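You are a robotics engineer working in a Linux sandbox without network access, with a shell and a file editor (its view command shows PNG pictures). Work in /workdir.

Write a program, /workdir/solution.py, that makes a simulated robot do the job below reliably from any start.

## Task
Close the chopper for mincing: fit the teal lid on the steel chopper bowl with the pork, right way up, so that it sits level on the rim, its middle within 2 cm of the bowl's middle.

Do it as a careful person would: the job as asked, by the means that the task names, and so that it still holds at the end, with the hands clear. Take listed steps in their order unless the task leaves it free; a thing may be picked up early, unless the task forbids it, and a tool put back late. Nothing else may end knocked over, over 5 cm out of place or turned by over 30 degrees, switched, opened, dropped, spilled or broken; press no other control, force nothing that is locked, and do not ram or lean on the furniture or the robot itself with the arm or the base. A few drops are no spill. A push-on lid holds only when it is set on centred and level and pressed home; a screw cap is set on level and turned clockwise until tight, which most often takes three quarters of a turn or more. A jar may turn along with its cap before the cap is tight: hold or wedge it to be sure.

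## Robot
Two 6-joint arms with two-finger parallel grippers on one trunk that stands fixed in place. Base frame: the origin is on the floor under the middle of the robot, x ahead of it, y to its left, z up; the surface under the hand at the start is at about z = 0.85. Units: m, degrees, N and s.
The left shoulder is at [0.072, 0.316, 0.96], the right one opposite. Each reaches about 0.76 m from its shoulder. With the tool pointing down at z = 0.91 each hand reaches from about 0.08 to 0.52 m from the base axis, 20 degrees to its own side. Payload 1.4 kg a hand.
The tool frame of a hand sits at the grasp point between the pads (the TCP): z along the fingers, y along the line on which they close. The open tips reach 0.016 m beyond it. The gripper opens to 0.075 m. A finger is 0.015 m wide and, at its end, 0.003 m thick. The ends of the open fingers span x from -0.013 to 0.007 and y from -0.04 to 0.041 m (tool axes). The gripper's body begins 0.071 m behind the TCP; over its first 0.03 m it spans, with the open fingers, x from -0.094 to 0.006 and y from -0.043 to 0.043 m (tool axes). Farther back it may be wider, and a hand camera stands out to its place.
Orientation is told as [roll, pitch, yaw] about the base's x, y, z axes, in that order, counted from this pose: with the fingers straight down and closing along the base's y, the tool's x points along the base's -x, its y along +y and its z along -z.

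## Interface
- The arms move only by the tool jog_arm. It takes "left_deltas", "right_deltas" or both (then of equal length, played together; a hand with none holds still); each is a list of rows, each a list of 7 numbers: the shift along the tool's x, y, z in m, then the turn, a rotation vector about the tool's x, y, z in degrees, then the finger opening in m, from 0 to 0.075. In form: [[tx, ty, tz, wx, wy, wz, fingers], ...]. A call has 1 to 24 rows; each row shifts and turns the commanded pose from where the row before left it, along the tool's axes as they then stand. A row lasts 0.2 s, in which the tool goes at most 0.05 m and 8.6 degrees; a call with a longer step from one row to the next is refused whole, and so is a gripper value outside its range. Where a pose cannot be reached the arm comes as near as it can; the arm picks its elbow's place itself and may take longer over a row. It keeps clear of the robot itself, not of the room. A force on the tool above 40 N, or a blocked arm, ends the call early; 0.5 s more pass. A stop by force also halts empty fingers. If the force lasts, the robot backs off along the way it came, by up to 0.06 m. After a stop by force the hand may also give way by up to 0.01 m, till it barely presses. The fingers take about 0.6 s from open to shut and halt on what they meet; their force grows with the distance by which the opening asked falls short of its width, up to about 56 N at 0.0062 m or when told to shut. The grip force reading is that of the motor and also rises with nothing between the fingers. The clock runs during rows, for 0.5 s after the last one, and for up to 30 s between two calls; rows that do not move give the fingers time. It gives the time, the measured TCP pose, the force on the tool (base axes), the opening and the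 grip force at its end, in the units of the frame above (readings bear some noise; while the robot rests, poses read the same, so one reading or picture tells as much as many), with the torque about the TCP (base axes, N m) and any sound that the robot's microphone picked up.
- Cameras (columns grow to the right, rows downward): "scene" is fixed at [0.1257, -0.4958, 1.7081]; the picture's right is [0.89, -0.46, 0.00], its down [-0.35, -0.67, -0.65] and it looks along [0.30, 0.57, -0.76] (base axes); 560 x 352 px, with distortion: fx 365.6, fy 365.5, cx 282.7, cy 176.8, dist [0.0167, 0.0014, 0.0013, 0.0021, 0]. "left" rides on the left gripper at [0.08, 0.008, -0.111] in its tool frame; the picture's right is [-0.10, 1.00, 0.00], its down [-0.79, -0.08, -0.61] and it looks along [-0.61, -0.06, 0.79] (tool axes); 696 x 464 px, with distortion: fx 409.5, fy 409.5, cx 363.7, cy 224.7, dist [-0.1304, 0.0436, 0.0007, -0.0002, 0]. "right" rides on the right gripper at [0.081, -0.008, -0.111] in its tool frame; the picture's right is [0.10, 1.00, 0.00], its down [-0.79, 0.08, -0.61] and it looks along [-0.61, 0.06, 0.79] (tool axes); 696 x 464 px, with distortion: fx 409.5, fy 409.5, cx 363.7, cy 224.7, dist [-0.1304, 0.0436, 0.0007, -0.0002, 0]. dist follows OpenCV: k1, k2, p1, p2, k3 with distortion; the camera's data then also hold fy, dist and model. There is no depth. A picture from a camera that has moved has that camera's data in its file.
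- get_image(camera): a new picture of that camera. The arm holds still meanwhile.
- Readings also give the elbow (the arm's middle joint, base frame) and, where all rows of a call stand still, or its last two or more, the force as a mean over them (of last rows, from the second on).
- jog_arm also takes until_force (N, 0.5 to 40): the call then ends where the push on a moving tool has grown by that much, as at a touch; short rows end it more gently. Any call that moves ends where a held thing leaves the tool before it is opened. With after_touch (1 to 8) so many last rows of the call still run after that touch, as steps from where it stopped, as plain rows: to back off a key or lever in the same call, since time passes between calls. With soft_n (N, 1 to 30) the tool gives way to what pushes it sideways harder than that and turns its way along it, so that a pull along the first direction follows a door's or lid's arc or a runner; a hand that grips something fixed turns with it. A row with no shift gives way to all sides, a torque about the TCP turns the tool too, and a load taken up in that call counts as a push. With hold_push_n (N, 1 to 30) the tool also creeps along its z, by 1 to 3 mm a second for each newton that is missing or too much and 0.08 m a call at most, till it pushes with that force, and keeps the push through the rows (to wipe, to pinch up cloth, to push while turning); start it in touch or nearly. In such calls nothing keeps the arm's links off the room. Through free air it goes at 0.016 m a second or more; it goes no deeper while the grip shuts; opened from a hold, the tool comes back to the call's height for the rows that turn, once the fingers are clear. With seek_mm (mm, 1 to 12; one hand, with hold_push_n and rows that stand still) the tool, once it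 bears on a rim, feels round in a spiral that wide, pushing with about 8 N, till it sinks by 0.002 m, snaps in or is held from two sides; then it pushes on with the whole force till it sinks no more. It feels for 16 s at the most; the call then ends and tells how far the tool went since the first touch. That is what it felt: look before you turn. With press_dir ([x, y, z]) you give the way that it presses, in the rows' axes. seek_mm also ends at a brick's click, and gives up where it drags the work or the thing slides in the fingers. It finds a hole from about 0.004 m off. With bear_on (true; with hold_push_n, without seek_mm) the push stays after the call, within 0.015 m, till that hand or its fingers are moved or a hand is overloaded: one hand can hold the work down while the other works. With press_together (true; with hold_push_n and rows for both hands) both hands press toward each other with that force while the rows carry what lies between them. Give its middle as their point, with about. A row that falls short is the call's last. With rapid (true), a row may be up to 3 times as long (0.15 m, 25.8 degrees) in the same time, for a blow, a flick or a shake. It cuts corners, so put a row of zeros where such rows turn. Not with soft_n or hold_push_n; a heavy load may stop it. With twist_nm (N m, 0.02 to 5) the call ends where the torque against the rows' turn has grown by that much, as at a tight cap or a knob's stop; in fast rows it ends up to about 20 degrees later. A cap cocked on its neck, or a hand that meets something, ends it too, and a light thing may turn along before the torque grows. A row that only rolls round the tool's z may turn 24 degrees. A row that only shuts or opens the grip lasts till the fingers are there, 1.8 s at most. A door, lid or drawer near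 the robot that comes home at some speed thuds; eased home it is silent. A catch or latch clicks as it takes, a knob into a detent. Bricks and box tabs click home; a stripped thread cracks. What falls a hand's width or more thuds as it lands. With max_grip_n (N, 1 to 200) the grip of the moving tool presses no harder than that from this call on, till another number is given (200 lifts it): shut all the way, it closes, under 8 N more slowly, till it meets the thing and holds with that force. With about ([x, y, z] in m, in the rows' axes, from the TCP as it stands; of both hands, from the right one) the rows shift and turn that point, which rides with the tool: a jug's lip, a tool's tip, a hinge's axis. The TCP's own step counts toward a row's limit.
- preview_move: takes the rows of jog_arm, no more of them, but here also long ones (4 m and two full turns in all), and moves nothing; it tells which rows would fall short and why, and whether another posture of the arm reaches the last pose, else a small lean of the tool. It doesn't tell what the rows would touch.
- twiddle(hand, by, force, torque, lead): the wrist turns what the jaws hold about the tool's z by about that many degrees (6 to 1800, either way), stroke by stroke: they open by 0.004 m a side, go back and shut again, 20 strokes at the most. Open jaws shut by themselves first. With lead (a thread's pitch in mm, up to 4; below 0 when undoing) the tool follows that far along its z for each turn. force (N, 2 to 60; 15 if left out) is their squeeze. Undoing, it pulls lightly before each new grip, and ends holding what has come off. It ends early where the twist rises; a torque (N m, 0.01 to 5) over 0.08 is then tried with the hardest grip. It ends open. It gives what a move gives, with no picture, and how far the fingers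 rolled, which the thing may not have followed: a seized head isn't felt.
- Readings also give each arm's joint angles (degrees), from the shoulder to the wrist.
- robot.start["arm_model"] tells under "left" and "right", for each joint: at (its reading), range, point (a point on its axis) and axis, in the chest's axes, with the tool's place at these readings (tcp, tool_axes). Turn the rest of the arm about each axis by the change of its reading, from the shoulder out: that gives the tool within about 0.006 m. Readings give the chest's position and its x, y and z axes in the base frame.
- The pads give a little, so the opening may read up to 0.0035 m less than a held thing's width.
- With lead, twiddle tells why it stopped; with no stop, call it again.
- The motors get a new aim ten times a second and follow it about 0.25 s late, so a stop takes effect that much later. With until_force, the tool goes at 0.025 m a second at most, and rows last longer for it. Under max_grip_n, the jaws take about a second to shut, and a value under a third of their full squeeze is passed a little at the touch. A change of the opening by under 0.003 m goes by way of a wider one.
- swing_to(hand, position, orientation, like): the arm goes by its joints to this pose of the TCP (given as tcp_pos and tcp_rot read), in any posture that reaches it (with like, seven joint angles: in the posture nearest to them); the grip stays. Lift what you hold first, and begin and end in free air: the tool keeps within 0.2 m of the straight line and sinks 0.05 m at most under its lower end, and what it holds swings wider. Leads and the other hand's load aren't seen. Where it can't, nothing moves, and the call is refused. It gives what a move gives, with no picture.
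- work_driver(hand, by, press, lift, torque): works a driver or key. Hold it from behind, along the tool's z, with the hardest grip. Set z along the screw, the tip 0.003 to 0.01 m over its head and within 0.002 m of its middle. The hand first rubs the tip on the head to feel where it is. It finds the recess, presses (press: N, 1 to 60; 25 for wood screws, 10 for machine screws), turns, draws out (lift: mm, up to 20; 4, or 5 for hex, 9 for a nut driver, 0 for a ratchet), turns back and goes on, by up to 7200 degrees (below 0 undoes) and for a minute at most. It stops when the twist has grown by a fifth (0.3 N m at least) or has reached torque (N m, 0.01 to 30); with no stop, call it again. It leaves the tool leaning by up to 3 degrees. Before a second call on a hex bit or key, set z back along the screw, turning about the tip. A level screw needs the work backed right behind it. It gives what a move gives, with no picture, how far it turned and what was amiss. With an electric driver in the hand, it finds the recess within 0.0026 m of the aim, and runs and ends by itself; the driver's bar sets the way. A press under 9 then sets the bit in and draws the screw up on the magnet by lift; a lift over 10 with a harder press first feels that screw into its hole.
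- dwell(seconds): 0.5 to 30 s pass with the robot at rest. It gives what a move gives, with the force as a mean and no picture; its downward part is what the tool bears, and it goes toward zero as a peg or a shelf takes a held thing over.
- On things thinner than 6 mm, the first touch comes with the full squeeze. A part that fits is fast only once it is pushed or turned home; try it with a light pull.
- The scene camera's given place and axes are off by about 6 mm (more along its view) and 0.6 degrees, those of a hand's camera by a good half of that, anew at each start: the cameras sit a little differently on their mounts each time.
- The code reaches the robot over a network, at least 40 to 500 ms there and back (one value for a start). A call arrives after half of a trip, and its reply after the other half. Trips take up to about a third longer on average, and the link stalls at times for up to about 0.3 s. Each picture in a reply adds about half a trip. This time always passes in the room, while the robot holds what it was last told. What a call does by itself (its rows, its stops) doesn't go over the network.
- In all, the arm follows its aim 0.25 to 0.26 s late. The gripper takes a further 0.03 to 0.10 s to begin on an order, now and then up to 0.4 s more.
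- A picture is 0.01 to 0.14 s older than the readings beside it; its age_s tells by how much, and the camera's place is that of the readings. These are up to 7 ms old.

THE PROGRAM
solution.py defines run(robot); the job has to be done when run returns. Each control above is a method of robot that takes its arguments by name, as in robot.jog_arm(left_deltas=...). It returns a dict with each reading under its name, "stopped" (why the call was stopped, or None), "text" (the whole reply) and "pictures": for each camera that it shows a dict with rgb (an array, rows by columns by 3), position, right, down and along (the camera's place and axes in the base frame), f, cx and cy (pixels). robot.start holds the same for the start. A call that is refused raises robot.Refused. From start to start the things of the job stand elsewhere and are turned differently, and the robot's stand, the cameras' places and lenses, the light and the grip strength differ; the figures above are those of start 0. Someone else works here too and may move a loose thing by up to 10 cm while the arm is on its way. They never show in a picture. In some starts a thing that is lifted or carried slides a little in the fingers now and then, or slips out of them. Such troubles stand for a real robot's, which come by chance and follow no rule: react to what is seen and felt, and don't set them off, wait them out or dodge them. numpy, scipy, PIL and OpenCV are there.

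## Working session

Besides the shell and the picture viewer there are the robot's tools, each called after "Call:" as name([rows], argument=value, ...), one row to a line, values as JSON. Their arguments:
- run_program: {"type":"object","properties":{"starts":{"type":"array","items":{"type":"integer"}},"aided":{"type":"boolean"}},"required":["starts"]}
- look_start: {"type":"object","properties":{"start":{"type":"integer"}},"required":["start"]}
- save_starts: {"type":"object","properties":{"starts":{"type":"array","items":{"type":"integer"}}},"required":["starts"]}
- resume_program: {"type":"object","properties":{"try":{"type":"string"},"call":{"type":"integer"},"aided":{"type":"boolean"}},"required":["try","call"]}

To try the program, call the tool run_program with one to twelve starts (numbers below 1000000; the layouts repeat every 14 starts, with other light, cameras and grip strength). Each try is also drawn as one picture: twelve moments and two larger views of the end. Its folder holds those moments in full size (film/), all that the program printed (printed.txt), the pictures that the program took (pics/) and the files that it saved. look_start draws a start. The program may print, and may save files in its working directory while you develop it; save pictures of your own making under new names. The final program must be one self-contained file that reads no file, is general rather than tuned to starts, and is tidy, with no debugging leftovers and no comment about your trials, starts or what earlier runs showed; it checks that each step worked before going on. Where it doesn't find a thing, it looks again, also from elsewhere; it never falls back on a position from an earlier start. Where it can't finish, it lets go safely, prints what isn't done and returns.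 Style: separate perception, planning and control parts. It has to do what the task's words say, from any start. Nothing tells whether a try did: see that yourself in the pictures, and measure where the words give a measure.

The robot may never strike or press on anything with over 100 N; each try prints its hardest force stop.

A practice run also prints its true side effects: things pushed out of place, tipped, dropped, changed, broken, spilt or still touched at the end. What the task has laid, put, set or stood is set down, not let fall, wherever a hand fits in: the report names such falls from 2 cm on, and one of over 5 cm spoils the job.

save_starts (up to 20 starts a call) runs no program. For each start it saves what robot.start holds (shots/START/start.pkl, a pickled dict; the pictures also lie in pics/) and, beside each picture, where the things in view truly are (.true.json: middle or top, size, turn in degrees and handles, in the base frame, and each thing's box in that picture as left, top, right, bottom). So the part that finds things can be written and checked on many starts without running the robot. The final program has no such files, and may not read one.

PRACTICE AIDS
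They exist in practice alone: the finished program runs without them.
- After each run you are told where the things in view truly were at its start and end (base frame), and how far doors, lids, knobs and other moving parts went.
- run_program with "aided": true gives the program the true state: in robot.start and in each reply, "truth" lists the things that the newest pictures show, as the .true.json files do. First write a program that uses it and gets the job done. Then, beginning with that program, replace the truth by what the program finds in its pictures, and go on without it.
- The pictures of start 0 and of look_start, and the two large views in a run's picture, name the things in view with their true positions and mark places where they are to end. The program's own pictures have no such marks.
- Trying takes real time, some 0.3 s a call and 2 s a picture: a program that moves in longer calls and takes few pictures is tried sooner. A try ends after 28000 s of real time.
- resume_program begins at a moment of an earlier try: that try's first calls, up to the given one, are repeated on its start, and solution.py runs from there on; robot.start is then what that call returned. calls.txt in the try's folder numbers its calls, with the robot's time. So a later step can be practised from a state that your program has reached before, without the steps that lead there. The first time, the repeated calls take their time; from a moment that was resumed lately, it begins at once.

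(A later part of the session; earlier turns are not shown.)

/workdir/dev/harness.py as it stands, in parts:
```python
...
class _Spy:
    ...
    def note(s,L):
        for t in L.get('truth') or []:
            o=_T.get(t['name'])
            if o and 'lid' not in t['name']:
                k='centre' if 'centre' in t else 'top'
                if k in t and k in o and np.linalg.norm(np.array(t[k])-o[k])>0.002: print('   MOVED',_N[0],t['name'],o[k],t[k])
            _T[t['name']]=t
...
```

Call:
run_program(starts=[8,9,10,11,12,13,0,1], aided=true)

```text
start 8: the program ran to its end; ended at 135 s after 107 calls; force stops 0; side effects: none; picture: runs/011_start8/film.png
truly, at the start (base frame, m): teal chopper lid middle [0.558, 0.349, 0.871], turned -90.0 degrees; chopper bowl rim top [0.531, 0.031, 0.98], turned -90.0 degrees; cooker more key middle [0.553, -0.303, 0.91], slid to -0.0 (shut 0.0, open 0.002); cooker power key middle [0.553, -0.336, 0.91], slid to -0.0 (shut 0.0, open 0.002); black induction cooker middle [0.707, -0.227, 0.88], turned -90.0 degrees; shallow steel pan middle [0.688, -0.498, 0.896], turned -90.0 degrees; domed steel lid middle [0.688, -0.498, 0.963], turned -90.0 degrees; white chopper spindle middle [0.531, 0.031, 0.931], turned -90.0 degrees; steel chopper bowl middle [0.531, 0.031, 0.916], turned -66.0 degrees; steel stock pot middle [0.755, -0.226, 1.005], turned -90.0 degrees; top left drawer unit drawer middle [0.682, -0.075, 0.721], slid to 0.0 (shut 0.0, open 0.495); yellow gas hose middle [0.64, 0.554, 0.827]; dark steel tray middle [0.705, -0.569, 0.858], turned -90.0 degrees
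truly, at the end (base frame, m): teal chopper lid middle [0.53, 0.033, 0.992], turned -133.0 degrees; chopper bowl rim top [0.531, 0.031, 0.98], turned -90.0 degrees; steel chopper bowl middle [0.531, 0.031, 0.916], turned -66.0 degrees; cooker less key middle [0.553, -0.272, 0.91], slid to -0.0 (shut 0.0, open 0.002); white chopper spindle middle [0.53, 0.03, 0.931], turned -89.0 degrees; cooker more key middle [0.553, -0.303, 0.91], slid to -0.0 (shut 0.0, open 0.002); cooker power key middle [0.553, -0.336, 0.91], slid to -0.0 (shut 0.0, open 0.002); steel stock pot middle [0.755, -0.226, 1.005], turned -90.0 degrees; black induction cooker middle [0.707, -0.227, 0.88], turned -90.0 degrees
truly, parts that move: cooker more key slides from 0 (shut) to 2 (open) mm: -0 at the start, -0 to -0 on the way, -0 at the end; cooker power key slides from 0 (shut) to 2 (open) mm: -0 at the start, -0 to -0 on the way, -0 at the end; top left drawer unit drawer slides from 0 (shut) to 495 (open) mm: 0 at the start, 0 to 0 on the way, 0 at the end; cooker less key slides from 0 (shut) to 2 (open) mm: -0 at the start, -0 to -0 on the way, -0 at the end; pulse key slides from 0 (shut) to 3 (open) mm: -0 at the start, -0 to -0 on the way, -0 at the end; round middle key slides from 0 (shut) to 3 (open) mm: -0 at the start, -0 to -0 on the way, -0 at the end; crescent key slides from 0 (shut) to 3 (open) mm: -0 at the start, -0 to -0 on the way, -0 at the end
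The chopper is closed: the lid lies 1.2 mm off centre, 1.1 mm above its seat and tilted by 0.1 degrees.

start 9: the program ran to its end; ended at 150 s after 113 calls; force stops 0; side effects: none; picture: runs/011_start9/film.png
truly, at the start (base frame, m): teal chopper lid middle [0.608, 0.388, 0.871], turned -90.0 degrees; chopper bowl rim top [0.581, 0.081, 0.98], turned -90.0 degrees; orange gas valve middle [0.113, 0.488, 0.655], turned to 0.0 degrees (shut 0.0, open 180.0); shallow steel pan middle [0.738, -0.448, 0.896], turned -90.0 degrees; domed steel lid middle [0.738, -0.448, 0.963], turned -90.0 degrees; black induction cooker middle [0.757, -0.177, 0.88], turned -90.0 degrees; dark steel tray middle [0.755, -0.519, 0.858], turned -90.0 degrees; white chopper spindle middle [0.581, 0.081, 0.931], turned -90.0 degrees; steel chopper bowl middle [0.581, 0.081, 0.916], turned -66.0 degrees; dark red dishcloth middle [0.667, -0.632, 0.86], its own corners [[0.606, -0.567, 0.857], [0.605, -0.692, 0.857], [0.61, -0.695, 0.863], [0.609, -0.57, 0.863]], 52% lying open; steel stock pot middle [0.805, -0.176, 1.005], turned -90.0 degrees
truly, at the end (base frame, m): teal chopper lid middle [0.58, 0.082, 0.992], turned -148.0 degrees; chopper bowl rim top [0.581, 0.081, 0.98], turned -90.0 degrees; steel chopper bowl middle [0.581, 0.081, 0.916], turned -66.0 degrees; white chopper spindle middle [0.581, 0.081, 0.931], turned -90.0 degrees; steel stock pot middle [0.805, -0.176, 1.005], turned -90.0 degrees; black induction cooker middle [0.757, -0.177, 0.88], turned -90.0 degrees; domed steel lid middle [0.738, -0.448, 0.963], turned -90.0 degrees
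truly, parts that move: orange gas valve turns from 0 (shut) to 180 (open) degrees: 0 at the start, 0 to 0 on the way, 0 at the end; pulse key slides from 0 (shut) to 3 (open) mm: -0 at the start, -0 to -0 on the way, -0 at the end; round middle key slides from 0 (shut) to 3 (open) mm: -0 at the start, -0 to -0 on the way, -0 at the end; crescent key slides from 0 (shut) to 3 (open) mm: -0 at the start, -0 to -0 on the way, -0 at the end; top left drawer unit drawer slides from 0 (shut) to 495 (open) mm: 0 at the start, 0 to 0 on the way, 0 at the end
, 0.415, 0.524]
   MOVED 70 cereal bowl [0.642, 0.415, 0.524] [0.642, 0.415, 0.499]
   MOVED 71 cereal bowl [0.642, 0.415, 0.499] [0.642, 0.415, 0.524]
   MOVED 71 cereal bowl [0.642, 0.415, 0.524] [0.642, 0.415, 0.499]
   MOVED 72 cereal bowl [0.642, 0.415, 0.499] [0.642, 0.415, 0.524]
   MOVED 72 cereal bowl [0.642, 0.415, 0.524] [0.642, 0.415, 0.499]
   MOVED 73 cereal bowl [0.642, 0.415, 0.499] [0.642, 0.415, 0.524]
   MOVED 73 cereal bowl [0.642, 0.415, 0.524] [0.642, 0.415, 0.499]
   MOVED 74 cereal bowl [0.642, 0.415, 0.499] [0.642, 0.415, 0.524]
   MOVED 74 cereal bowl [0.642, 0.415, 0.524] [0.642, 0.415, 0.499]
   MOVED 75 cereal bowl [0.642, 0.415, 0.499] [0.642, 0.415, 0.524]
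   MOVED 75 cereal bowl [0.642, 0.415, 0.524] [0.642, 0.415, 0.499]
   MOVED 76 cereal bowl [0.642, 0.415, 0.499] [0.642, 0.415, 0.524]
   MOVED 76 cereal bowl [0.642, 0.415, 0.524] [0.642, 0.415, 0.499]
   MOVED 77 cereal bowl [0.642, 0.415, 0.499] [0.642, 0.415, 0.524]
   MOVED 77 cereal bowl [0.642, 0.415, 0.524] [0.642, 0.415, 0.499]
   MOVED 78 cereal bowl [0.642, 0.415, 0.499] [0.642, 0.415, 0.524]
   MOVED 78 cereal bowl [0.642, 0.415, 0.524] [0.642, 0.415, 0.499]
   MOVED 79 cereal bowl [0.642, 0.415, 0.499] [0.642, 0.415, 0.524]
   MOVED 79 cereal bowl [0.642, 0.415, 0.524] [0.642, 0.415, 0.499]
   MOVED 80 cereal bowl [0.642, 0.415, 0.499] [0.642, 0.415, 0.524]
   MOVED 80 cereal bowl [0.642, 0.415, 0.524] [0.642, 0.415, 0.499]
   MOVED 81 cereal bowl [0.642, 0.415, 0.499] [0.642, 0.415, 0.524]
   MOVED 81 cereal bowl [0.642, 0.415, 0.524] [0.642, 0.415, 0.499]
   MOVED 82 cereal bowl [0.642, 0.415, 0.499] [0.642, 0.415, 0.524]
   MOVED 82 cereal bowl [0.642, 0.415, 0.524] [0.642, 0.415, 0.499]
   MOVED 83 cereal bowl [0.642, 0.415, 0.499] [0.642, 0.415, 0.524]
   MOVED 83 cereal bowl [0.642, 0.415, 0.524] [0.642, 0.415, 0.499]
   MOVED 84 cereal bowl [0.642, 0.415, 0.499] [0.642, 0.415, 0.524]
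   MOVED 84 cereal bowl [0.642, 0.415, 0.524] [0.642, 0.415, 0.499]
   MOVED 85 cereal bowl [0.642, 0.415, 0.499] [0.642, 0.415, 0.524]
   MOVED 85 cereal bowl [0.642, 0.415, 0.524] [0.642, 0.415, 0.499]
   MOVED 86 cereal bowl [0.642, 0.415, 0.499] [0.642, 0.415, 0.524]
   MOVED 86 cereal bowl [0.642, 0.415, 0.524] [0.642, 0.415, 0.499]
   MOVED 87 cereal bowl [0.642, 0.415, 0.499] [0.642, 0.415, 0.524]
   MOVED 87 cereal bowl [0.642, 0.415, 0.524] [0.642, 0.415, 0.499]
The chopper is closed: the lid lies 2.1 mm off centre, 0.5 mm above its seat and tilted by 1.1 degrees.

start 10: the program ran to its end; ended at 76 s after 60 calls; force stops 0; side effects: none; picture: runs/011_start10/film.png
truly, at the start (base frame, m): teal chopper lid middle [0.579, 0.347, 0.871], turned -90.0 degrees; chopper bowl rim top [0.531, 0.031, 0.98], turned -90.0 degrees; black induction cooker middle [0.707, -0.227, 0.88], turned -90.0 degrees; orange gas valve middle [0.063, 0.438, 0.655], turned to 0.0 degrees (shut 0.0, open 180.0); shallow steel pan middle [0.688, -0.498, 0.896], turned -90.0 degrees; white chopper spindle middle [0.531, 0.031, 0.931], turned -90.0 degrees; steel chopper bowl middle [0.531, 0.031, 0.916], turned -66.0 degrees; domed steel lid middle [0.688, -0.498, 0.963], turned -90.0 degrees; steel stock pot middle [0.755, -0.226, 1.005], turned -90.0 degrees; top left drawer unit drawer middle [0.682, -0.075, 0.721], slid to 0.0 (shut 0.0, open 0.495); yellow gas hose middle [0.64, 0.554, 0.827]; dark steel tray middle [0.705, -0.569, 0.858], turned -90.0 degrees; dark red dishcloth middle [0.617, -0.682, 0.86], its own corners [[0.556, -0.617, 0.857], [0.555, -0.742, 0.857], [0.56, -0.745, 0.863], [0.559, -0.62, 0.863]], 52% lying open
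truly, at the end (base frame, m): teal chopper lid middle [0.532, 0.03, 0.992], turned -126.0 degrees; chopper bowl rim top [0.531, 0.031, 0.98], turned -90.0 degrees; steel chopper bowl middle [0.531, 0.031, 0.916], turned -66.0 degrees; white chopper spindle middle [0.531, 0.031, 0.931], turned -90.0 degrees; steel stock pot middle [0.755, -0.226, 1.005], turned -90.0 degrees; black induction cooker middle [0.707, -0.227, 0.88], turned -90.0 degrees; domed steel lid middle [0.688, -0.498, 0.963], turned -90.0 degrees
truly, parts that move: orange gas valve turns from 0 (shut) to 180 (open) degrees: 0 at the start, 0 to 0 on the way, 0 at the end; top left drawer unit drawer slides from 0 (shut) to 495 (open) mm: 0 at the start, 0 to 0 on the way, 0 at the end; pulse key slides from 0 (shut) to 3 (open) mm: -0 at the start, -0 to -0 on the way, -0 at the end; round middle key slides from 0 (shut) to 3 (open) mm: -0 at the start, -0 to -0 on the way, -0 at the end; crescent key slides from 0 (shut) to 3 (open) mm: -0 at the start, -0 to -0 on the way, -0 at the end
   MOVED 11 cereal bowl [0.592, 0.365, 0.524] [0.592, 0.365, 0.499]
The chopper is closed: the lid lies 1.3 mm off centre, -0.3 mm above its seat and tilted by 0.7 degrees.

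start 11: the program ran to its end; ended at 76 s after 66 calls; force stops 0; side effects: none; picture: runs/011_start11/film.png
truly, at the start (base frame, m): teal chopper lid middle [0.597, 0.286, 0.871], turned -90.0 degrees; chopper bowl rim top [0.581, -0.019, 0.98], turned -90.0 degrees; cooker less key middle [0.603, -0.322, 0.91], slid to -0.0 (shut 0.0, open 0.002); cooker more key middle [0.603, -0.353, 0.91], slid to -0.0 (shut 0.0, open 0.002); cooker power key middle [0.603, -0.386, 0.91], slid to -0.0 (shut 0.0, open 0.002); white chopper spindle middle [0.581, -0.019, 0.931], turned -90.0 degrees; steel chopper bowl middle [0.581, -0.019, 0.916], turned -66.0 degrees; orange gas valve middle [0.113, 0.388, 0.655], turned to 0.0 degrees (shut 0.0, open 180.0); black induction cooker middle [0.757, -0.277, 0.88], turned -90.0 degrees; top left drawer unit drawer middle [0.732, -0.125, 0.721], slid to 0.0 (shut 0.0, open 0.495); steel stock pot middle [0.805, -0.276, 1.005], turned -90.0 degrees; shallow steel pan middle [0.738, -0.548, 0.896], turned -90.0 degrees; yellow gas hose middle [0.69, 0.504, 0.827]
truly, at the end (base frame, m): teal chopper lid middle [0.583, -0.019, 0.992], turned -113.0 degrees; chopper bowl rim top [0.581, -0.019, 0.98], turned -90.0 degrees; steel chopper bowl middle [0.581, -0.019, 0.916], turned -66.0 degrees; white chopper spindle middle [0.581, -0.019, 0.931], turned -90.0 degrees; cooker less key middle [0.603, -0.322, 0.91], slid to -0.0 (shut 0.0, open 0.002); cooker more key middle [0.603, -0.353, 0.91], slid to -0.0 (shut 0.0, open 0.002); cooker power key middle [0.603, -0.386, 0.91], slid to -0.0 (shut 0.0, open 0.002); steel stock pot middle [0.805, -0.276, 1.005], turned -90.0 degrees; black induction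 cooker middle [0.757, -0.277, 0.88], turned -90.0 degrees
truly, parts that move: cooker less key slides from 0 (shut) to 2 (open) mm: -0 at the start, -0 to -0 on the way, -0 at the end; cooker more key slides from 0 (shut) to 2 (open) mm: -0 at the start, -0 to -0 on the way, -0 at the end; cooker power key slides from 0 (shut) to 2 (open) mm: -0 at the start, -0 to -0 on the way, -0 at the end; orange gas valve turns from 0 (shut) to 180 (open) degrees: 0 at the start, 0 to 0 on the way, 0 at the end; top left drawer unit drawer slides from 0 (shut) to 495 (open) mm: 0 at the start, 0 to 0 on the way, 0 at the end; pulse key slides from 0 (shut) to 3 (open) mm: -0 at the start, -0 to -0 on the way, -0 at the end; round middle key slides from 0 (shut) to 3 (open) mm: -0 at the start, -0 to -0 on the way, -0 at the end; crescent key slides from 0 (shut) to 3 (open) mm: -0 at the start, -0 to -0 on the way, -0 at the end
   MOVED 12 cereal bowl [0.642, 0.315, 0.524] [0.642, 0.315, 0.499]
   MOVED 13 cereal bowl [0.642, 0.315, 0.499] [0.642, 0.315, 0.524]
   MOVED 13 cereal bowl [0.642, 0.315, 0.524] [0.642, 0.315, 0.499]
The chopper is closed: the lid lies 0.9 mm off centre, 0.9 mm above its seat and tilted by 0.4 degrees.

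start 12: the program ran to its end; ended at 76 s after 58 calls; force stops 0; side effects: none; picture: runs/011_start12/film.png
truly, at the start (base frame, m): teal chopper lid middle [0.596, 0.384, 0.871], turned -90.0 degrees; chopper bowl rim top [0.531, 0.081, 0.98], turned -90.0 degrees; cooker power key middle [0.553, -0.286, 0.91], slid to -0.0 (shut 0.0, open 0.002); cooker more key middle [0.553, -0.253, 0.91], slid to -0.0 (shut 0.0, open 0.002); cooker less key middle [0.553, -0.222, 0.91], slid to -0.0 (shut 0.0, open 0.002); orange gas valve middle [0.063, 0.488, 0.655], turned to 0.0 degrees (shut 0.0, open 180.0); shallow steel pan middle [0.688, -0.448, 0.896], turned -90.0 degrees; domed steel lid middle [0.688, -0.448, 0.963], turned -90.0 degrees; black induction cooker middle [0.707, -0.177, 0.88], turned -90.0 degrees; dark steel tray middle [0.705, -0.519, 0.858], turned -90.0 degrees; steel stock pot middle [0.755, -0.176, 1.005], turned -90.0 degrees; dark red dishcloth middle [0.617, -0.632, 0.86], its own corners [[0.556, -0.567, 0.857], [0.555, -0.692, 0.857], [0.56, -0.695, 0.863], [0.559, -0.57, 0.863]], 52% lying open; white chopper spindle middle [0.531, 0.081, 0.931], turned -90.0 degrees; steel chopper bowl middle [0.531, 0.081, 0.916], turned -66.0 degrees; yellow gas hose middle [0.64, 0.604, 0.827]; top left drawer unit drawer middle [0.682, -0.025, 0.721], slid to 0.0 (shut 0.0, open 0.495)
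truly, at the end (base frame, m): teal chopper lid middle [0.53, 0.081, 0.992], turned -131.0 degrees; chopper bowl rim top [0.531, 0.081, 0.98], turned -90.0 degrees; cooker less key middle [0.553, -0.222, 0.91], slid to -0.0 (shut 0.0, open 0.002); cooker more key middle [0.553, -0.253, 0.91], slid to -0.0 (shut 0.0, open 0.002); steel chopper bowl middle [0.531, 0.081, 0.916], turned -66.0 degrees; white chopper spindle middle [0.531, 0.081, 0.931], turned -90.0 degrees; steel stock pot middle [0.755, -0.176, 1.005], turned -90.0 degrees; black induction cooker middle [0.707, -0.177, 0.88], turned -90.0 degrees; domed steel lid middle [0.688, -0.448, 0.963], turned -90.0 degrees
truly, parts that move: cooker power key slides from 0 (shut) to 2 (open) mm: -0 at the start, -0 to -0 on the way, -0 at the end; cooker more key slides from 0 (shut) to 2 (open) mm: -0 at the start, -0 to -0 on the way, -0 at the end; cooker less key slides from 0 (shut) to 2 (open) mm: -0 at the start, -0 to -0 on the way, -0 at the end; orange gas valve turns from 0 (shut) to 180 (open) degrees: 0 at the start, 0 to 0 on the way, 0 at the end; top left drawer unit drawer slides from 0 (shut) to 495 (open) mm: 0 at the start, 0 to 0 on the way, 0 at the end; pulse key slides from 0 (shut) to 3 (open) mm: -0 at the start, -0 to -0 on the way, -0 at the end; round middle key slides from 0 (shut) to 3 (open) mm: -0 at the start, -0 to -0 on the way, -0 at the end; crescent key slides from 0 (shut) to 3 (open) mm: -0 at the start, -0 to -0 on the way, -0 at the end
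The chopper is closed: the lid lies 0.7 mm off centre, -0.2 mm above its seat and tilted by 0.7 degrees.

start 13: the program ran to its end; ended at 73 s after 60 calls; force stops 0; side effects: none; picture: runs/011_start13/film.png
truly, at the start (base frame, m): teal chopper lid middle [0.566, 0.342, 0.871], turned -90.0 degrees; chopper bowl rim top [0.531, 0.031, 0.98], turned -90.0 degrees; cooker more key middle [0.553, -0.303, 0.91], slid to -0.0 (shut 0.0, open 0.002); cooker less key middle [0.553, -0.272, 0.91], slid to -0.0 (shut 0.0, open 0.002); black induction cooker middle [0.707, -0.227, 0.88], turned -90.0 degrees; shallow steel pan middle [0.688, -0.498, 0.896], turned -90.0 degrees; white chopper spindle middle [0.531, 0.031, 0.931], turned -90.0 degrees; steel chopper bowl middle [0.531, 0.031, 0.916], turned -66.0 degrees; steel stock pot middle [0.755, -0.226, 1.005], turned -90.0 degrees; yellow gas hose middle [0.64, 0.554, 0.827]; top left drawer unit drawer middle [0.682, -0.075, 0.721], slid to 0.0 (shut 0.0, open 0.495); dark steel tray middle [0.705, -0.569, 0.858], turned -90.0 degrees
truly, at the end (base frame, m): teal chopper lid middle [0.532, 0.031, 0.992], turned -126.0 degrees; chopper bowl rim top [0.531, 0.031, 0.98], turned -90.0 degrees; cooker less key middle [0.553, -0.272, 0.91], slid to -0.0 (shut 0.0, open 0.002); cooker more key middle [0.553, -0.303, 0.91], slid to -0.0 (shut 0.0, open 0.002); steel chopper bowl middle [0.531, 0.031, 0.916], turned -66.0 degrees; white chopper spindle middle [0.531, 0.031, 0.931], turned -90.0 degrees; steel stock pot middle [0.755, -0.226, 1.005], turned -90.0 degrees; black induction cooker middle [0.707, -0.227, 0.88], turned -90.0 degrees
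truly, parts that move: cooker more key slides from 0 (shut) to 2 (open) mm: -0 at the start, -0 to -0 on the way, -0 at the end; cooker less key slides from 0 (shut) to 2 (open) mm: -0 at the start, -0 to -0 on the way, -0 at the end; top left drawer unit drawer slides from 0 (shut) to 495 (open) mm: 0 at the start, 0 to 0 on the way, 0 at the end; orange gas valve turns from 0 (shut) to 180 (open) degrees: 0 at the start, 0 to 0 on the way, 0 at the end; pulse key slides from 0 (shut) to 3 (open) mm: -0 at the start, -0 to -0 on the way, -0 at the end; round middle key slides from 0 (shut) to 3 (open) mm: -0 at the start, -0 to -0 on the way, -0 at the end; crescent key slides from 0 (shut) to 3 (open) mm: -0 at the start, -0 to -0 on the way, -0 at the end
   MOVED 11 cereal bowl [0.592, 0.365, 0.524] [0.592, 0.365, 0.499]
   MOVED 12 cereal bowl [0.592, 0.365, 0.499] [0.592, 0.365, 0.524]
   MOVED 12 cereal bowl [0.592, 0.365, 0.524] [0.592, 0.365, 0.499]
The chopper is closed: the lid lies 1.6 mm off centre, 0.0 mm above its seat and tilted by 0.4 degrees.

start 0: the program ran to its end; ended at 78 s after 61 calls; force stops 0; side effects: none; picture: runs/011_start0/film.png
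truly, at the start (base frame, m): teal chopper lid middle [0.564, 0.332, 0.871], turned -90.0 degrees; chopper bowl rim top [0.531, 0.031, 0.98], turned -90.0 degrees; cooker more key middle [0.553, -0.303, 0.91], slid to -0.0 (shut 0.0, open 0.002); cooker power key middle [0.553, -0.336, 0.91], slid to -0.0 (shut 0.0, open 0.002); black induction cooker middle [0.707, -0.227, 0.88], turned -90.0 degrees; shallow steel pan middle [0.688, -0.498, 0.896], turned -90.0 degrees; domed steel lid middle [0.688, -0.498, 0.963], turned -90.0 degrees; white chopper spindle middle [0.531, 0.031, 0.931], turned -90.0 degrees; steel chopper bowl middle [0.531, 0.031, 0.916], turned -66.0 degrees; steel stock pot middle [0.755, -0.226, 1.005], turned -90.0 degrees; yellow gas hose middle [0.64, 0.554, 0.827]; top left drawer unit drawer middle [0.682, -0.075, 0.721], slid to 0.0 (shut 0.0, open 0.495); dark steel tray middle [0.705, -0.569, 0.858], turned -90.0 degrees
truly, at the end (base frame, m): teal chopper lid middle [0.533, 0.032, 0.992], turned -125.0 degrees; chopper bowl rim top [0.531, 0.031, 0.98], turned -90.0 degrees; cooker less key middle [0.553, -0.272, 0.91], slid to -0.0 (shut 0.0, open 0.002); cooker more key middle [0.553, -0.303, 0.91], slid to -0.0 (shut 0.0, open 0.002); steel chopper bowl middle [0.531, 0.031, 0.916], turned -66.0 degrees; white chopper spindle middle [0.531, 0.031, 0.931], turned -90.0 degrees; cooker power key middle [0.553, -0.336, 0.91], slid to -0.0 (shut 0.0, open 0.002); steel stock pot middle [0.755, -0.226, 1.005], turned -90.0 degrees; black induction cooker middle [0.707, -0.227, 0.88], turned -90.0 degrees
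truly, parts that move: cooker more key slides from 0 (shut) to 2 (open) mm: -0 at the start, -0 to -0 on the way, -0 at the end; cooker power key slides from 0 (shut) to 2 (open) mm: -0 at the start, -0 to -0 on the way, -0 at the end; top left drawer unit drawer slides from 0 (shut) to 495 (open) mm: 0 at the start, 0 to 0 on the way, 0 at the end; cooker less key slides from 0 (shut) to 2 (open) mm: -0 at the start, -0 to -0 on the way, -0 at the end; pulse key slides from 0 (shut) to 3 (open) mm: -0 at the start, -0 to -0 on the way, -0 at the end; round middle key slides from 0 (shut) to 3 (open) mm: -0 at the start, -0 to -0 on the way, -0 at the end; crescent key slides from 0 (shut) to 3 (open) mm: -0 at the start, -0 to -0 on the way, -0 at the end
The chopper is closed: the lid lies 2.4 mm off centre, 0.6 mm above its seat and tilted by 0.3 degrees.

start 1: the program ran to its end; ended at 67 s after 52 calls; force stops 0; side effects: none; picture: runs/011_start1/film.png
truly, at the start (base frame, m): teal chopper lid middle [0.523, 0.331, 0.871], turned -90.0 degrees; chopper bowl rim top [0.481, 0.031, 0.98], turned -90.0 degrees; cooker more key middle [0.503, -0.303, 0.91], slid to -0.0 (shut 0.0, open 0.002); cooker less key middle [0.503, -0.272, 0.91], slid to -0.0 (shut 0.0, open 0.002); black induction cooker middle [0.657, -0.227, 0.88], turned -90.0 degrees; shallow steel pan middle [0.638, -0.498, 0.896], turned -90.0 degrees; domed steel lid middle [0.638, -0.498, 0.963], turned -90.0 degrees; steel stock pot middle [0.705, -0.226, 1.005], turned -90.0 degrees; white chopper spindle middle [0.481, 0.031, 0.931], turned -90.0 degrees; steel chopper bowl middle [0.481, 0.031, 0.916], turned -66.0 degrees; orange gas valve middle [0.013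, 0.438, 0.655], turned to 0.0 degrees (shut 0.0, open 180.0); yellow gas hose middle [0.59, 0.554, 0.827]; dark steel tray middle [0.655, -0.569, 0.858], turned -90.0 degrees; second left drawer unit drawer middle [0.632, -0.075, 0.579], slid to 0.0 (shut 0.0, open 0.495)
truly, at the end (base frame, m): teal chopper lid middle [0.482, 0.03, 0.992], turned -126.0 degrees; chopper bowl rim top [0.481, 0.031, 0.98], turned -90.0 degrees; steel chopper bowl middle [0.481, 0.031, 0.916], turned -66.0 degrees; white chopper spindle middle [0.481, 0.031, 0.931], turned -90.0 degrees; steel stock pot middle [0.705, -0.226, 1.005], turned -90.0 degrees; black induction cooker middle [0.657, -0.227, 0.88], turned -90.0 degrees; yellow gas hose middle [0.59, 0.554, 0.827]
truly, parts that move: cooker more key slides from 0 (shut) to 2 (open) mm: -0 at the start, -0 to -0 on the way, -0 at the end; cooker less key slides from 0 (shut) to 2 (open) mm: -0 at the start, -0 to -0 on the way, -0 at the end; orange gas valve turns from 0 (shut) to 180 (open) degrees: 0 at the start, 0 to 0 on the way, 0 at the end; second left drawer unit drawer slides from 0 (shut) to 495 (open) mm: 0 at the start, 0 to 0 on the way, 0 at the end; pulse key slides from 0 (shut) to 3 (open) mm: -0 at the start, -0 to -0 on the way, -0 at the end; round middle key slides from 0 (shut) to 3 (open) mm: -0 at the start, -0 to -0 on the way, -0 at the end; crescent key slides from 0 (shut) to 3 (open) mm: -0 at the start, -0 to -0 on the way, -0 at the end
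The chopper is closed: the lid lies 2.4 mm off centre, -0.1 mm above its seat and tilted by 0.3 degrees.
```

```bash
cd /workdir; sed -i "s/if o and 'lid' not in t\['name'\]:/if o and t['name']=='steel chopper bowl':/" dev/harness.py; for s in 8 9; do echo == $s; grep -v MOVED runs/011_start$s/dbg.txt | tail -n +8 | sed 's/follow_lid//' | cut -c1-135; done
```

```text
== 8
[7/21 31s] l  v0.48 m0.90 [550. 352. 843.] [ 0.9 -2.6] tip r51.6 z53.9 w0.0241 TRUE ([0.558, 0.349, 0.871], 0)
[8/28 40s] l  v0.47 m0.74 [549. 351. 842.] [ 1.8 -2.3] tip r51.7 z32.1 w0.0241 TRUE ([0.558, 0.349, 0.871], 0)
[9/33 48s] l  v0.47 m0.59 [546. 353. 874.] [ 0.5 -2.7] tip r50.1 z32.4 w0.0046 TRUE ([0.553, 0.352, 0.901], 1)
[10/35 51s] l  v0.46 m0.73 [ 546.  352. 1024.] [ 2.7 -3.2] tip r51.2 z32.7 w0.0046 TRUE ([0.553, 0.353, 1.051], 1)
[11/36 51s] r find_bowl v1.00 m0.98 [540.  41. 993.] [-1.4 -3.2] TRUE [0.531, 0.031, 0.98]
[12/38 56s] l  v0.47 m0.71 [ 531.   30. 1022.] [-0.4 -4.1] tip r50.5 z33.0 w0.0046 TRUE ([0.536, 0.022, 1.048], 2)
[13/39 56s] r  v1.00 m0.77 off [ 5.2 -9.2 57. ] tilt [-1.7 -1.2] wall 0.98 TRUE [ 5. -9. 56.] 2
[14/43 62s] r  v1.00 m0.83 off [ 0.5 -3.3 44.2] tilt [-0.4  0.4] wall 0.98 TRUE [ 1. -3. 43.] 1
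[15/45 64s] r  v1.00 m0.91 off [ 0.3 -0.4 24.8] tilt [0.3 0.4] wall 0.97 TRUE [ 1.  0. 24.] 1
[16/49 69s] r  v1.00 m0.97 off [ 1.   0.5 13.9] tilt [-0.2  0.3] wall 0.94 TRUE [ 1.  1. 13.] 0
[17/51 71s] r  v1.00 m0.92 off [3.6 0.8 9.3] tilt [-1.  0.] wall 0.86 TRUE [3. 1. 8.] 1
[18/53 73s] r  v1.00 m0.92 off [3.8 0.4 9.3] tilt [-1.1  0.1] wall 0.85 TRUE [4. 1. 8.] 1
[19/55 75s] r  v1.00 m0.92 off [ 5.4 -0.5  9. ] tilt [-1.6  0.1] wall 0.87 TRUE [5. 0. 8.] 1
[20/59 80s] r  v1.00 m0.94 off [-1.3  0.4 11.9] tilt [1.  0.1] wall 0.86 TRUE [-1.  1. 11.] 1
[21/61 82s] r  v1.00 m0.97 off [ 0.8 -0.1 13.6] tilt [0.3 0.1] wall 0.93 TRUE [ 1.  1. 13.] 1
[22/63 84s] r  v1.00 m0.94 off [ 3.3  1.8 13.1] tilt [-0.1  0.1] wall 0.95 TRUE [ 3.  3. 12.] 0
[23/65 86s] r  v1.00 m0.93 off [ 6.4  1.2 10.3] tilt [-1.2  0.4] wall 0.94 TRUE [6. 2. 9.] 1
[24/67 88s] r  v1.00 m0.93 off [ 8.1  0.7 10. ] tilt [-1.7  0.6] wall 0.93 TRUE [8. 2. 9.] 2
[25/69 90s] r  v1.00 m0.94 off [ 8.   0.7 10. ] tilt [-1.8  0.5] wall 0.93 TRUE [8. 2. 9.] 1
[26/73 95s] r  v1.00 m0.91 off [-4.7 -0.5  8.3] tilt [ 1.2 -0.6] wall 0.79 TRUE [-4.  0.  7.] 2
[27/77 99s] r  v1.00 m0.96 off [-3.8 -2.4 15.5] tilt [-0.1  0.4] wall 0.85 TRUE [-4. -2. 15.] 1
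[28/79 102s] r  v1.00 m0.92 off [-1.1 -3.1  9. ] tilt [-0.5  0.3] wall 0.79 TRUE [-1. -2.  8.] 1
[29/81 104s] r  v1.00 m0.91 off [-1.4 -3.9  7.7] tilt [-0.2  0.7] wall 0.78 TRUE [-1. -3.  6.] 1
[30/83 106s] r  v1.00 m0.91 off [ 1.1 -4.9  5.8] tilt [-0.5  1.6] wall 0.73 TRUE [ 1. -3.  5.] 2
[31/85 108s] r  v1.00 m0.92 off [ 1.1 -4.6  5. ] tilt [-0.6  2.1] wall 0.75 TRUE [ 1. -3.  4.] 2
[32/87 109s] r  v1.00 m0.88 off [ 1.1 -4.6  4.9] tilt [-0.7  2.1] wall 0.75 TRUE [ 1. -3.  4.] 2
[33/91 114s] r  v1.00 m0.92 off [-1.8  1.   6.1] tilt [-0.9 -2.6] wall 0.75 TRUE [-2.  1.  5.] 3
[34/95 119s] r  v1.00 m0.91 off [-5.7  5.3  9.7] tilt [ 0.5 -1.2] wall 0.87 TRUE [-5.  6.  8.] 1
[35/98 122s] r  v1.00 m0.94 off [-4.1  1.1 13.7] tilt [-0.1 -0.1] wall 0.87 TRUE [-4.  2. 13.] 0
[36/100 124s] r  v1.00 m0.91 off [-2.1 -0.3  7.5] tilt [-0.3  0.5] wall 0.79 TRUE [-2.  1.  6.] 1
[37/102 126s] r  v1.00 m0.92 off [-1.4  1.1  2.1] tilt [-0.3  0.3] wall 0.76 TRUE [-1.  2.  1.] 0
[38/107 134s] r  v1.00 m0.97 off [-0.6  1.1  1.1] tilt [-0.1 -0.1] wall 0.76 TRUE [-1.  2.  0.] 0
The chopper is closed: the lid lies 1.2 mm off centre, 1.1 mm above its seat and tilted by 0.1 degrees.
== 9
[7/26 33s] l  v0.47 m0.77 [603. 387. 848.] [ 1.2 -3. ] tip r50.8 z30.4 w0.024 TRUE ([0.608, 0.388, 0.871], 0)
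[8/31 40s] l  v0.47 m0.79 [599. 386. 874.] [ 1.6 -3.5] tip r51.6 z31.0 w0.004 TRUE ([0.604, 0.387, 0.895], 1)
   !! 32 42.7 stopped in row 7 (left hand): the held thing left the tool; the commanded pose is now the measured one []
Trouble: stopped in row 7 (left hand): the held thing left the tool; the commanded pose is now the measured one.
[9/37 50s] s find_lid v1.00 m1.00 [594. 363. 842.] [0.4 0.5] TRUE ([0.602, 0.394, 0.871], 0)
[10/39 52s] l find_lid v1.00 m0.97 [603. 394. 851.] [ 0.  -2.3] TRUE ([0.602, 0.394, 0.871], 0)
[11/44 60s] l  v0.63 m0.92 [596. 396. 849.] [ 0.9 -2.8] tip r81.6 z63.5 w0.0241 TRUE ([0.602, 0.394, 0.871], 0)
[12/47 63s] l  v0.48 m0.95 [597. 394. 849.] [ 0.4 -3.2] tip r51.7 z55.5 w0.0241 TRUE ([0.602, 0.394, 0.871], 0)
[13/55 72s] l  v0.46 m0.80 [595. 395. 848.] [ 1.5 -2.9] tip r51.0 z31.0 w0.0241 TRUE ([0.602, 0.394, 0.871], 0)
[14/60 79s] l  v0.46 m0.83 [594. 392. 875.] [ 1.6 -2.3] tip r51.8 z31.0 w0.0051 TRUE ([0.598, 0.394, 0.896], 1)
   !! 61 82.1 stopped in row 9 (left hand): the held thing left the tool; the commanded pose is now the measured one []
Trouble: stopped in row 9 (left hand): the held thing left the tool; the commanded pose is now the measured one.
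[15/63 84s] s find_lid v1.00 m0.66 [583. 401. 822.] [  1.5 -12.6] TRUE ([0.582, 0.422, 0.871], 0)
[16/65 88s] l find_lid v1.00 m0.96 [584. 418. 851.] [ 0.1 -2.5] TRUE ([0.582, 0.422, 0.871], 0)
[17/69 94s] l  v0.65 m0.94 [576. 424. 850.] [ 0.9 -2.9] tip r79.8 z62.9 w0.024 TRUE ([0.582, 0.422, 0.871], 0)
[18/73 99s] l  v0.46 m0.98 [577. 423. 849.] [ 0.7 -3.1] tip r51.4 z54.0 w0.024 TRUE ([0.582, 0.422, 0.871], 0)
[19/82 109s] l  v0.46 m0.68 [575. 422. 848.] [ 1.8 -2.9] tip r51.4 z30.5 w0.024 TRUE ([0.582, 0.422, 0.871], 0)
[20/87 116s] l  v0.46 m0.83 [572. 423. 875.] [ 2.4 -3.3] tip r51.3 z31.2 w0.0036 TRUE ([0.578, 0.422, 0.896], 1)
[21/89 118s] l  v0.46 m0.82 [ 567.  421. 1026.] [ 1.1 -3.6] tip r51.4 z31.1 w0.0035 TRUE ([0.572, 0.421, 1.047], 1)
[22/90 118s] r find_bowl v1.00 m0.97 [588.  80. 978.] [ 3.3 -4. ] TRUE [0.581, 0.081, 0.98]
[23/93 125s] l  v0.46 m0.72 [ 602.   62. 1025.] [ 0.4 -5. ] tip r51.7 z32.1 w0.003 TRUE ([0.604, 0.058, 1.045], 3)
[24/94 125s] r  v1.00 m0.79 off [ 20.1 -24.1  54. ] tilt [ 1.2 -1.4] wall 0.98 TRUE [ 23. -23.  53.] 3
[25/98 131s] r  v1.00 m0.77 off [ 0.9  0.7 39.5] tilt [0.1 0.4] wall 0.98 TRUE [ 1.  2. 39.] 1
[26/100 133s] r  v1.00 m0.84 off [-0.   1.4 22.6] tilt [ 0.4 -0.3] wall 0.95 TRUE [ 1.  3. 22.] 1
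[27/104 137s] r  v1.00 m0.83 off [ 0.2  0.3 14.9] tilt [-0.4 -0.1] wall 0.79 TRUE [ 0.  1. 14.] 1
[28/106 139s] r  v1.00 m0.85 off [-0.2 -1.7  8.2] tilt [-0.4  0.4] wall 0.79 TRUE [0. 0. 8.] 1
[29/108 141s] r  v1.00 m0.83 off [-1.4 -0.7  2. ] tilt [0.2 0.2] wall 0.64 TRUE [-1.  0.  2.] 1
[30/113 149s] r  v1.00 m0.87 off [-1.7 -1.2  0.5] tilt [0.1 1.1] wall 0.63 TRUE [-1.  1.  0.] 0
The chopper is closed: the lid lies 2.1 mm off centre, 0.5 mm above its seat and tilted by 1.1 degrees.
```

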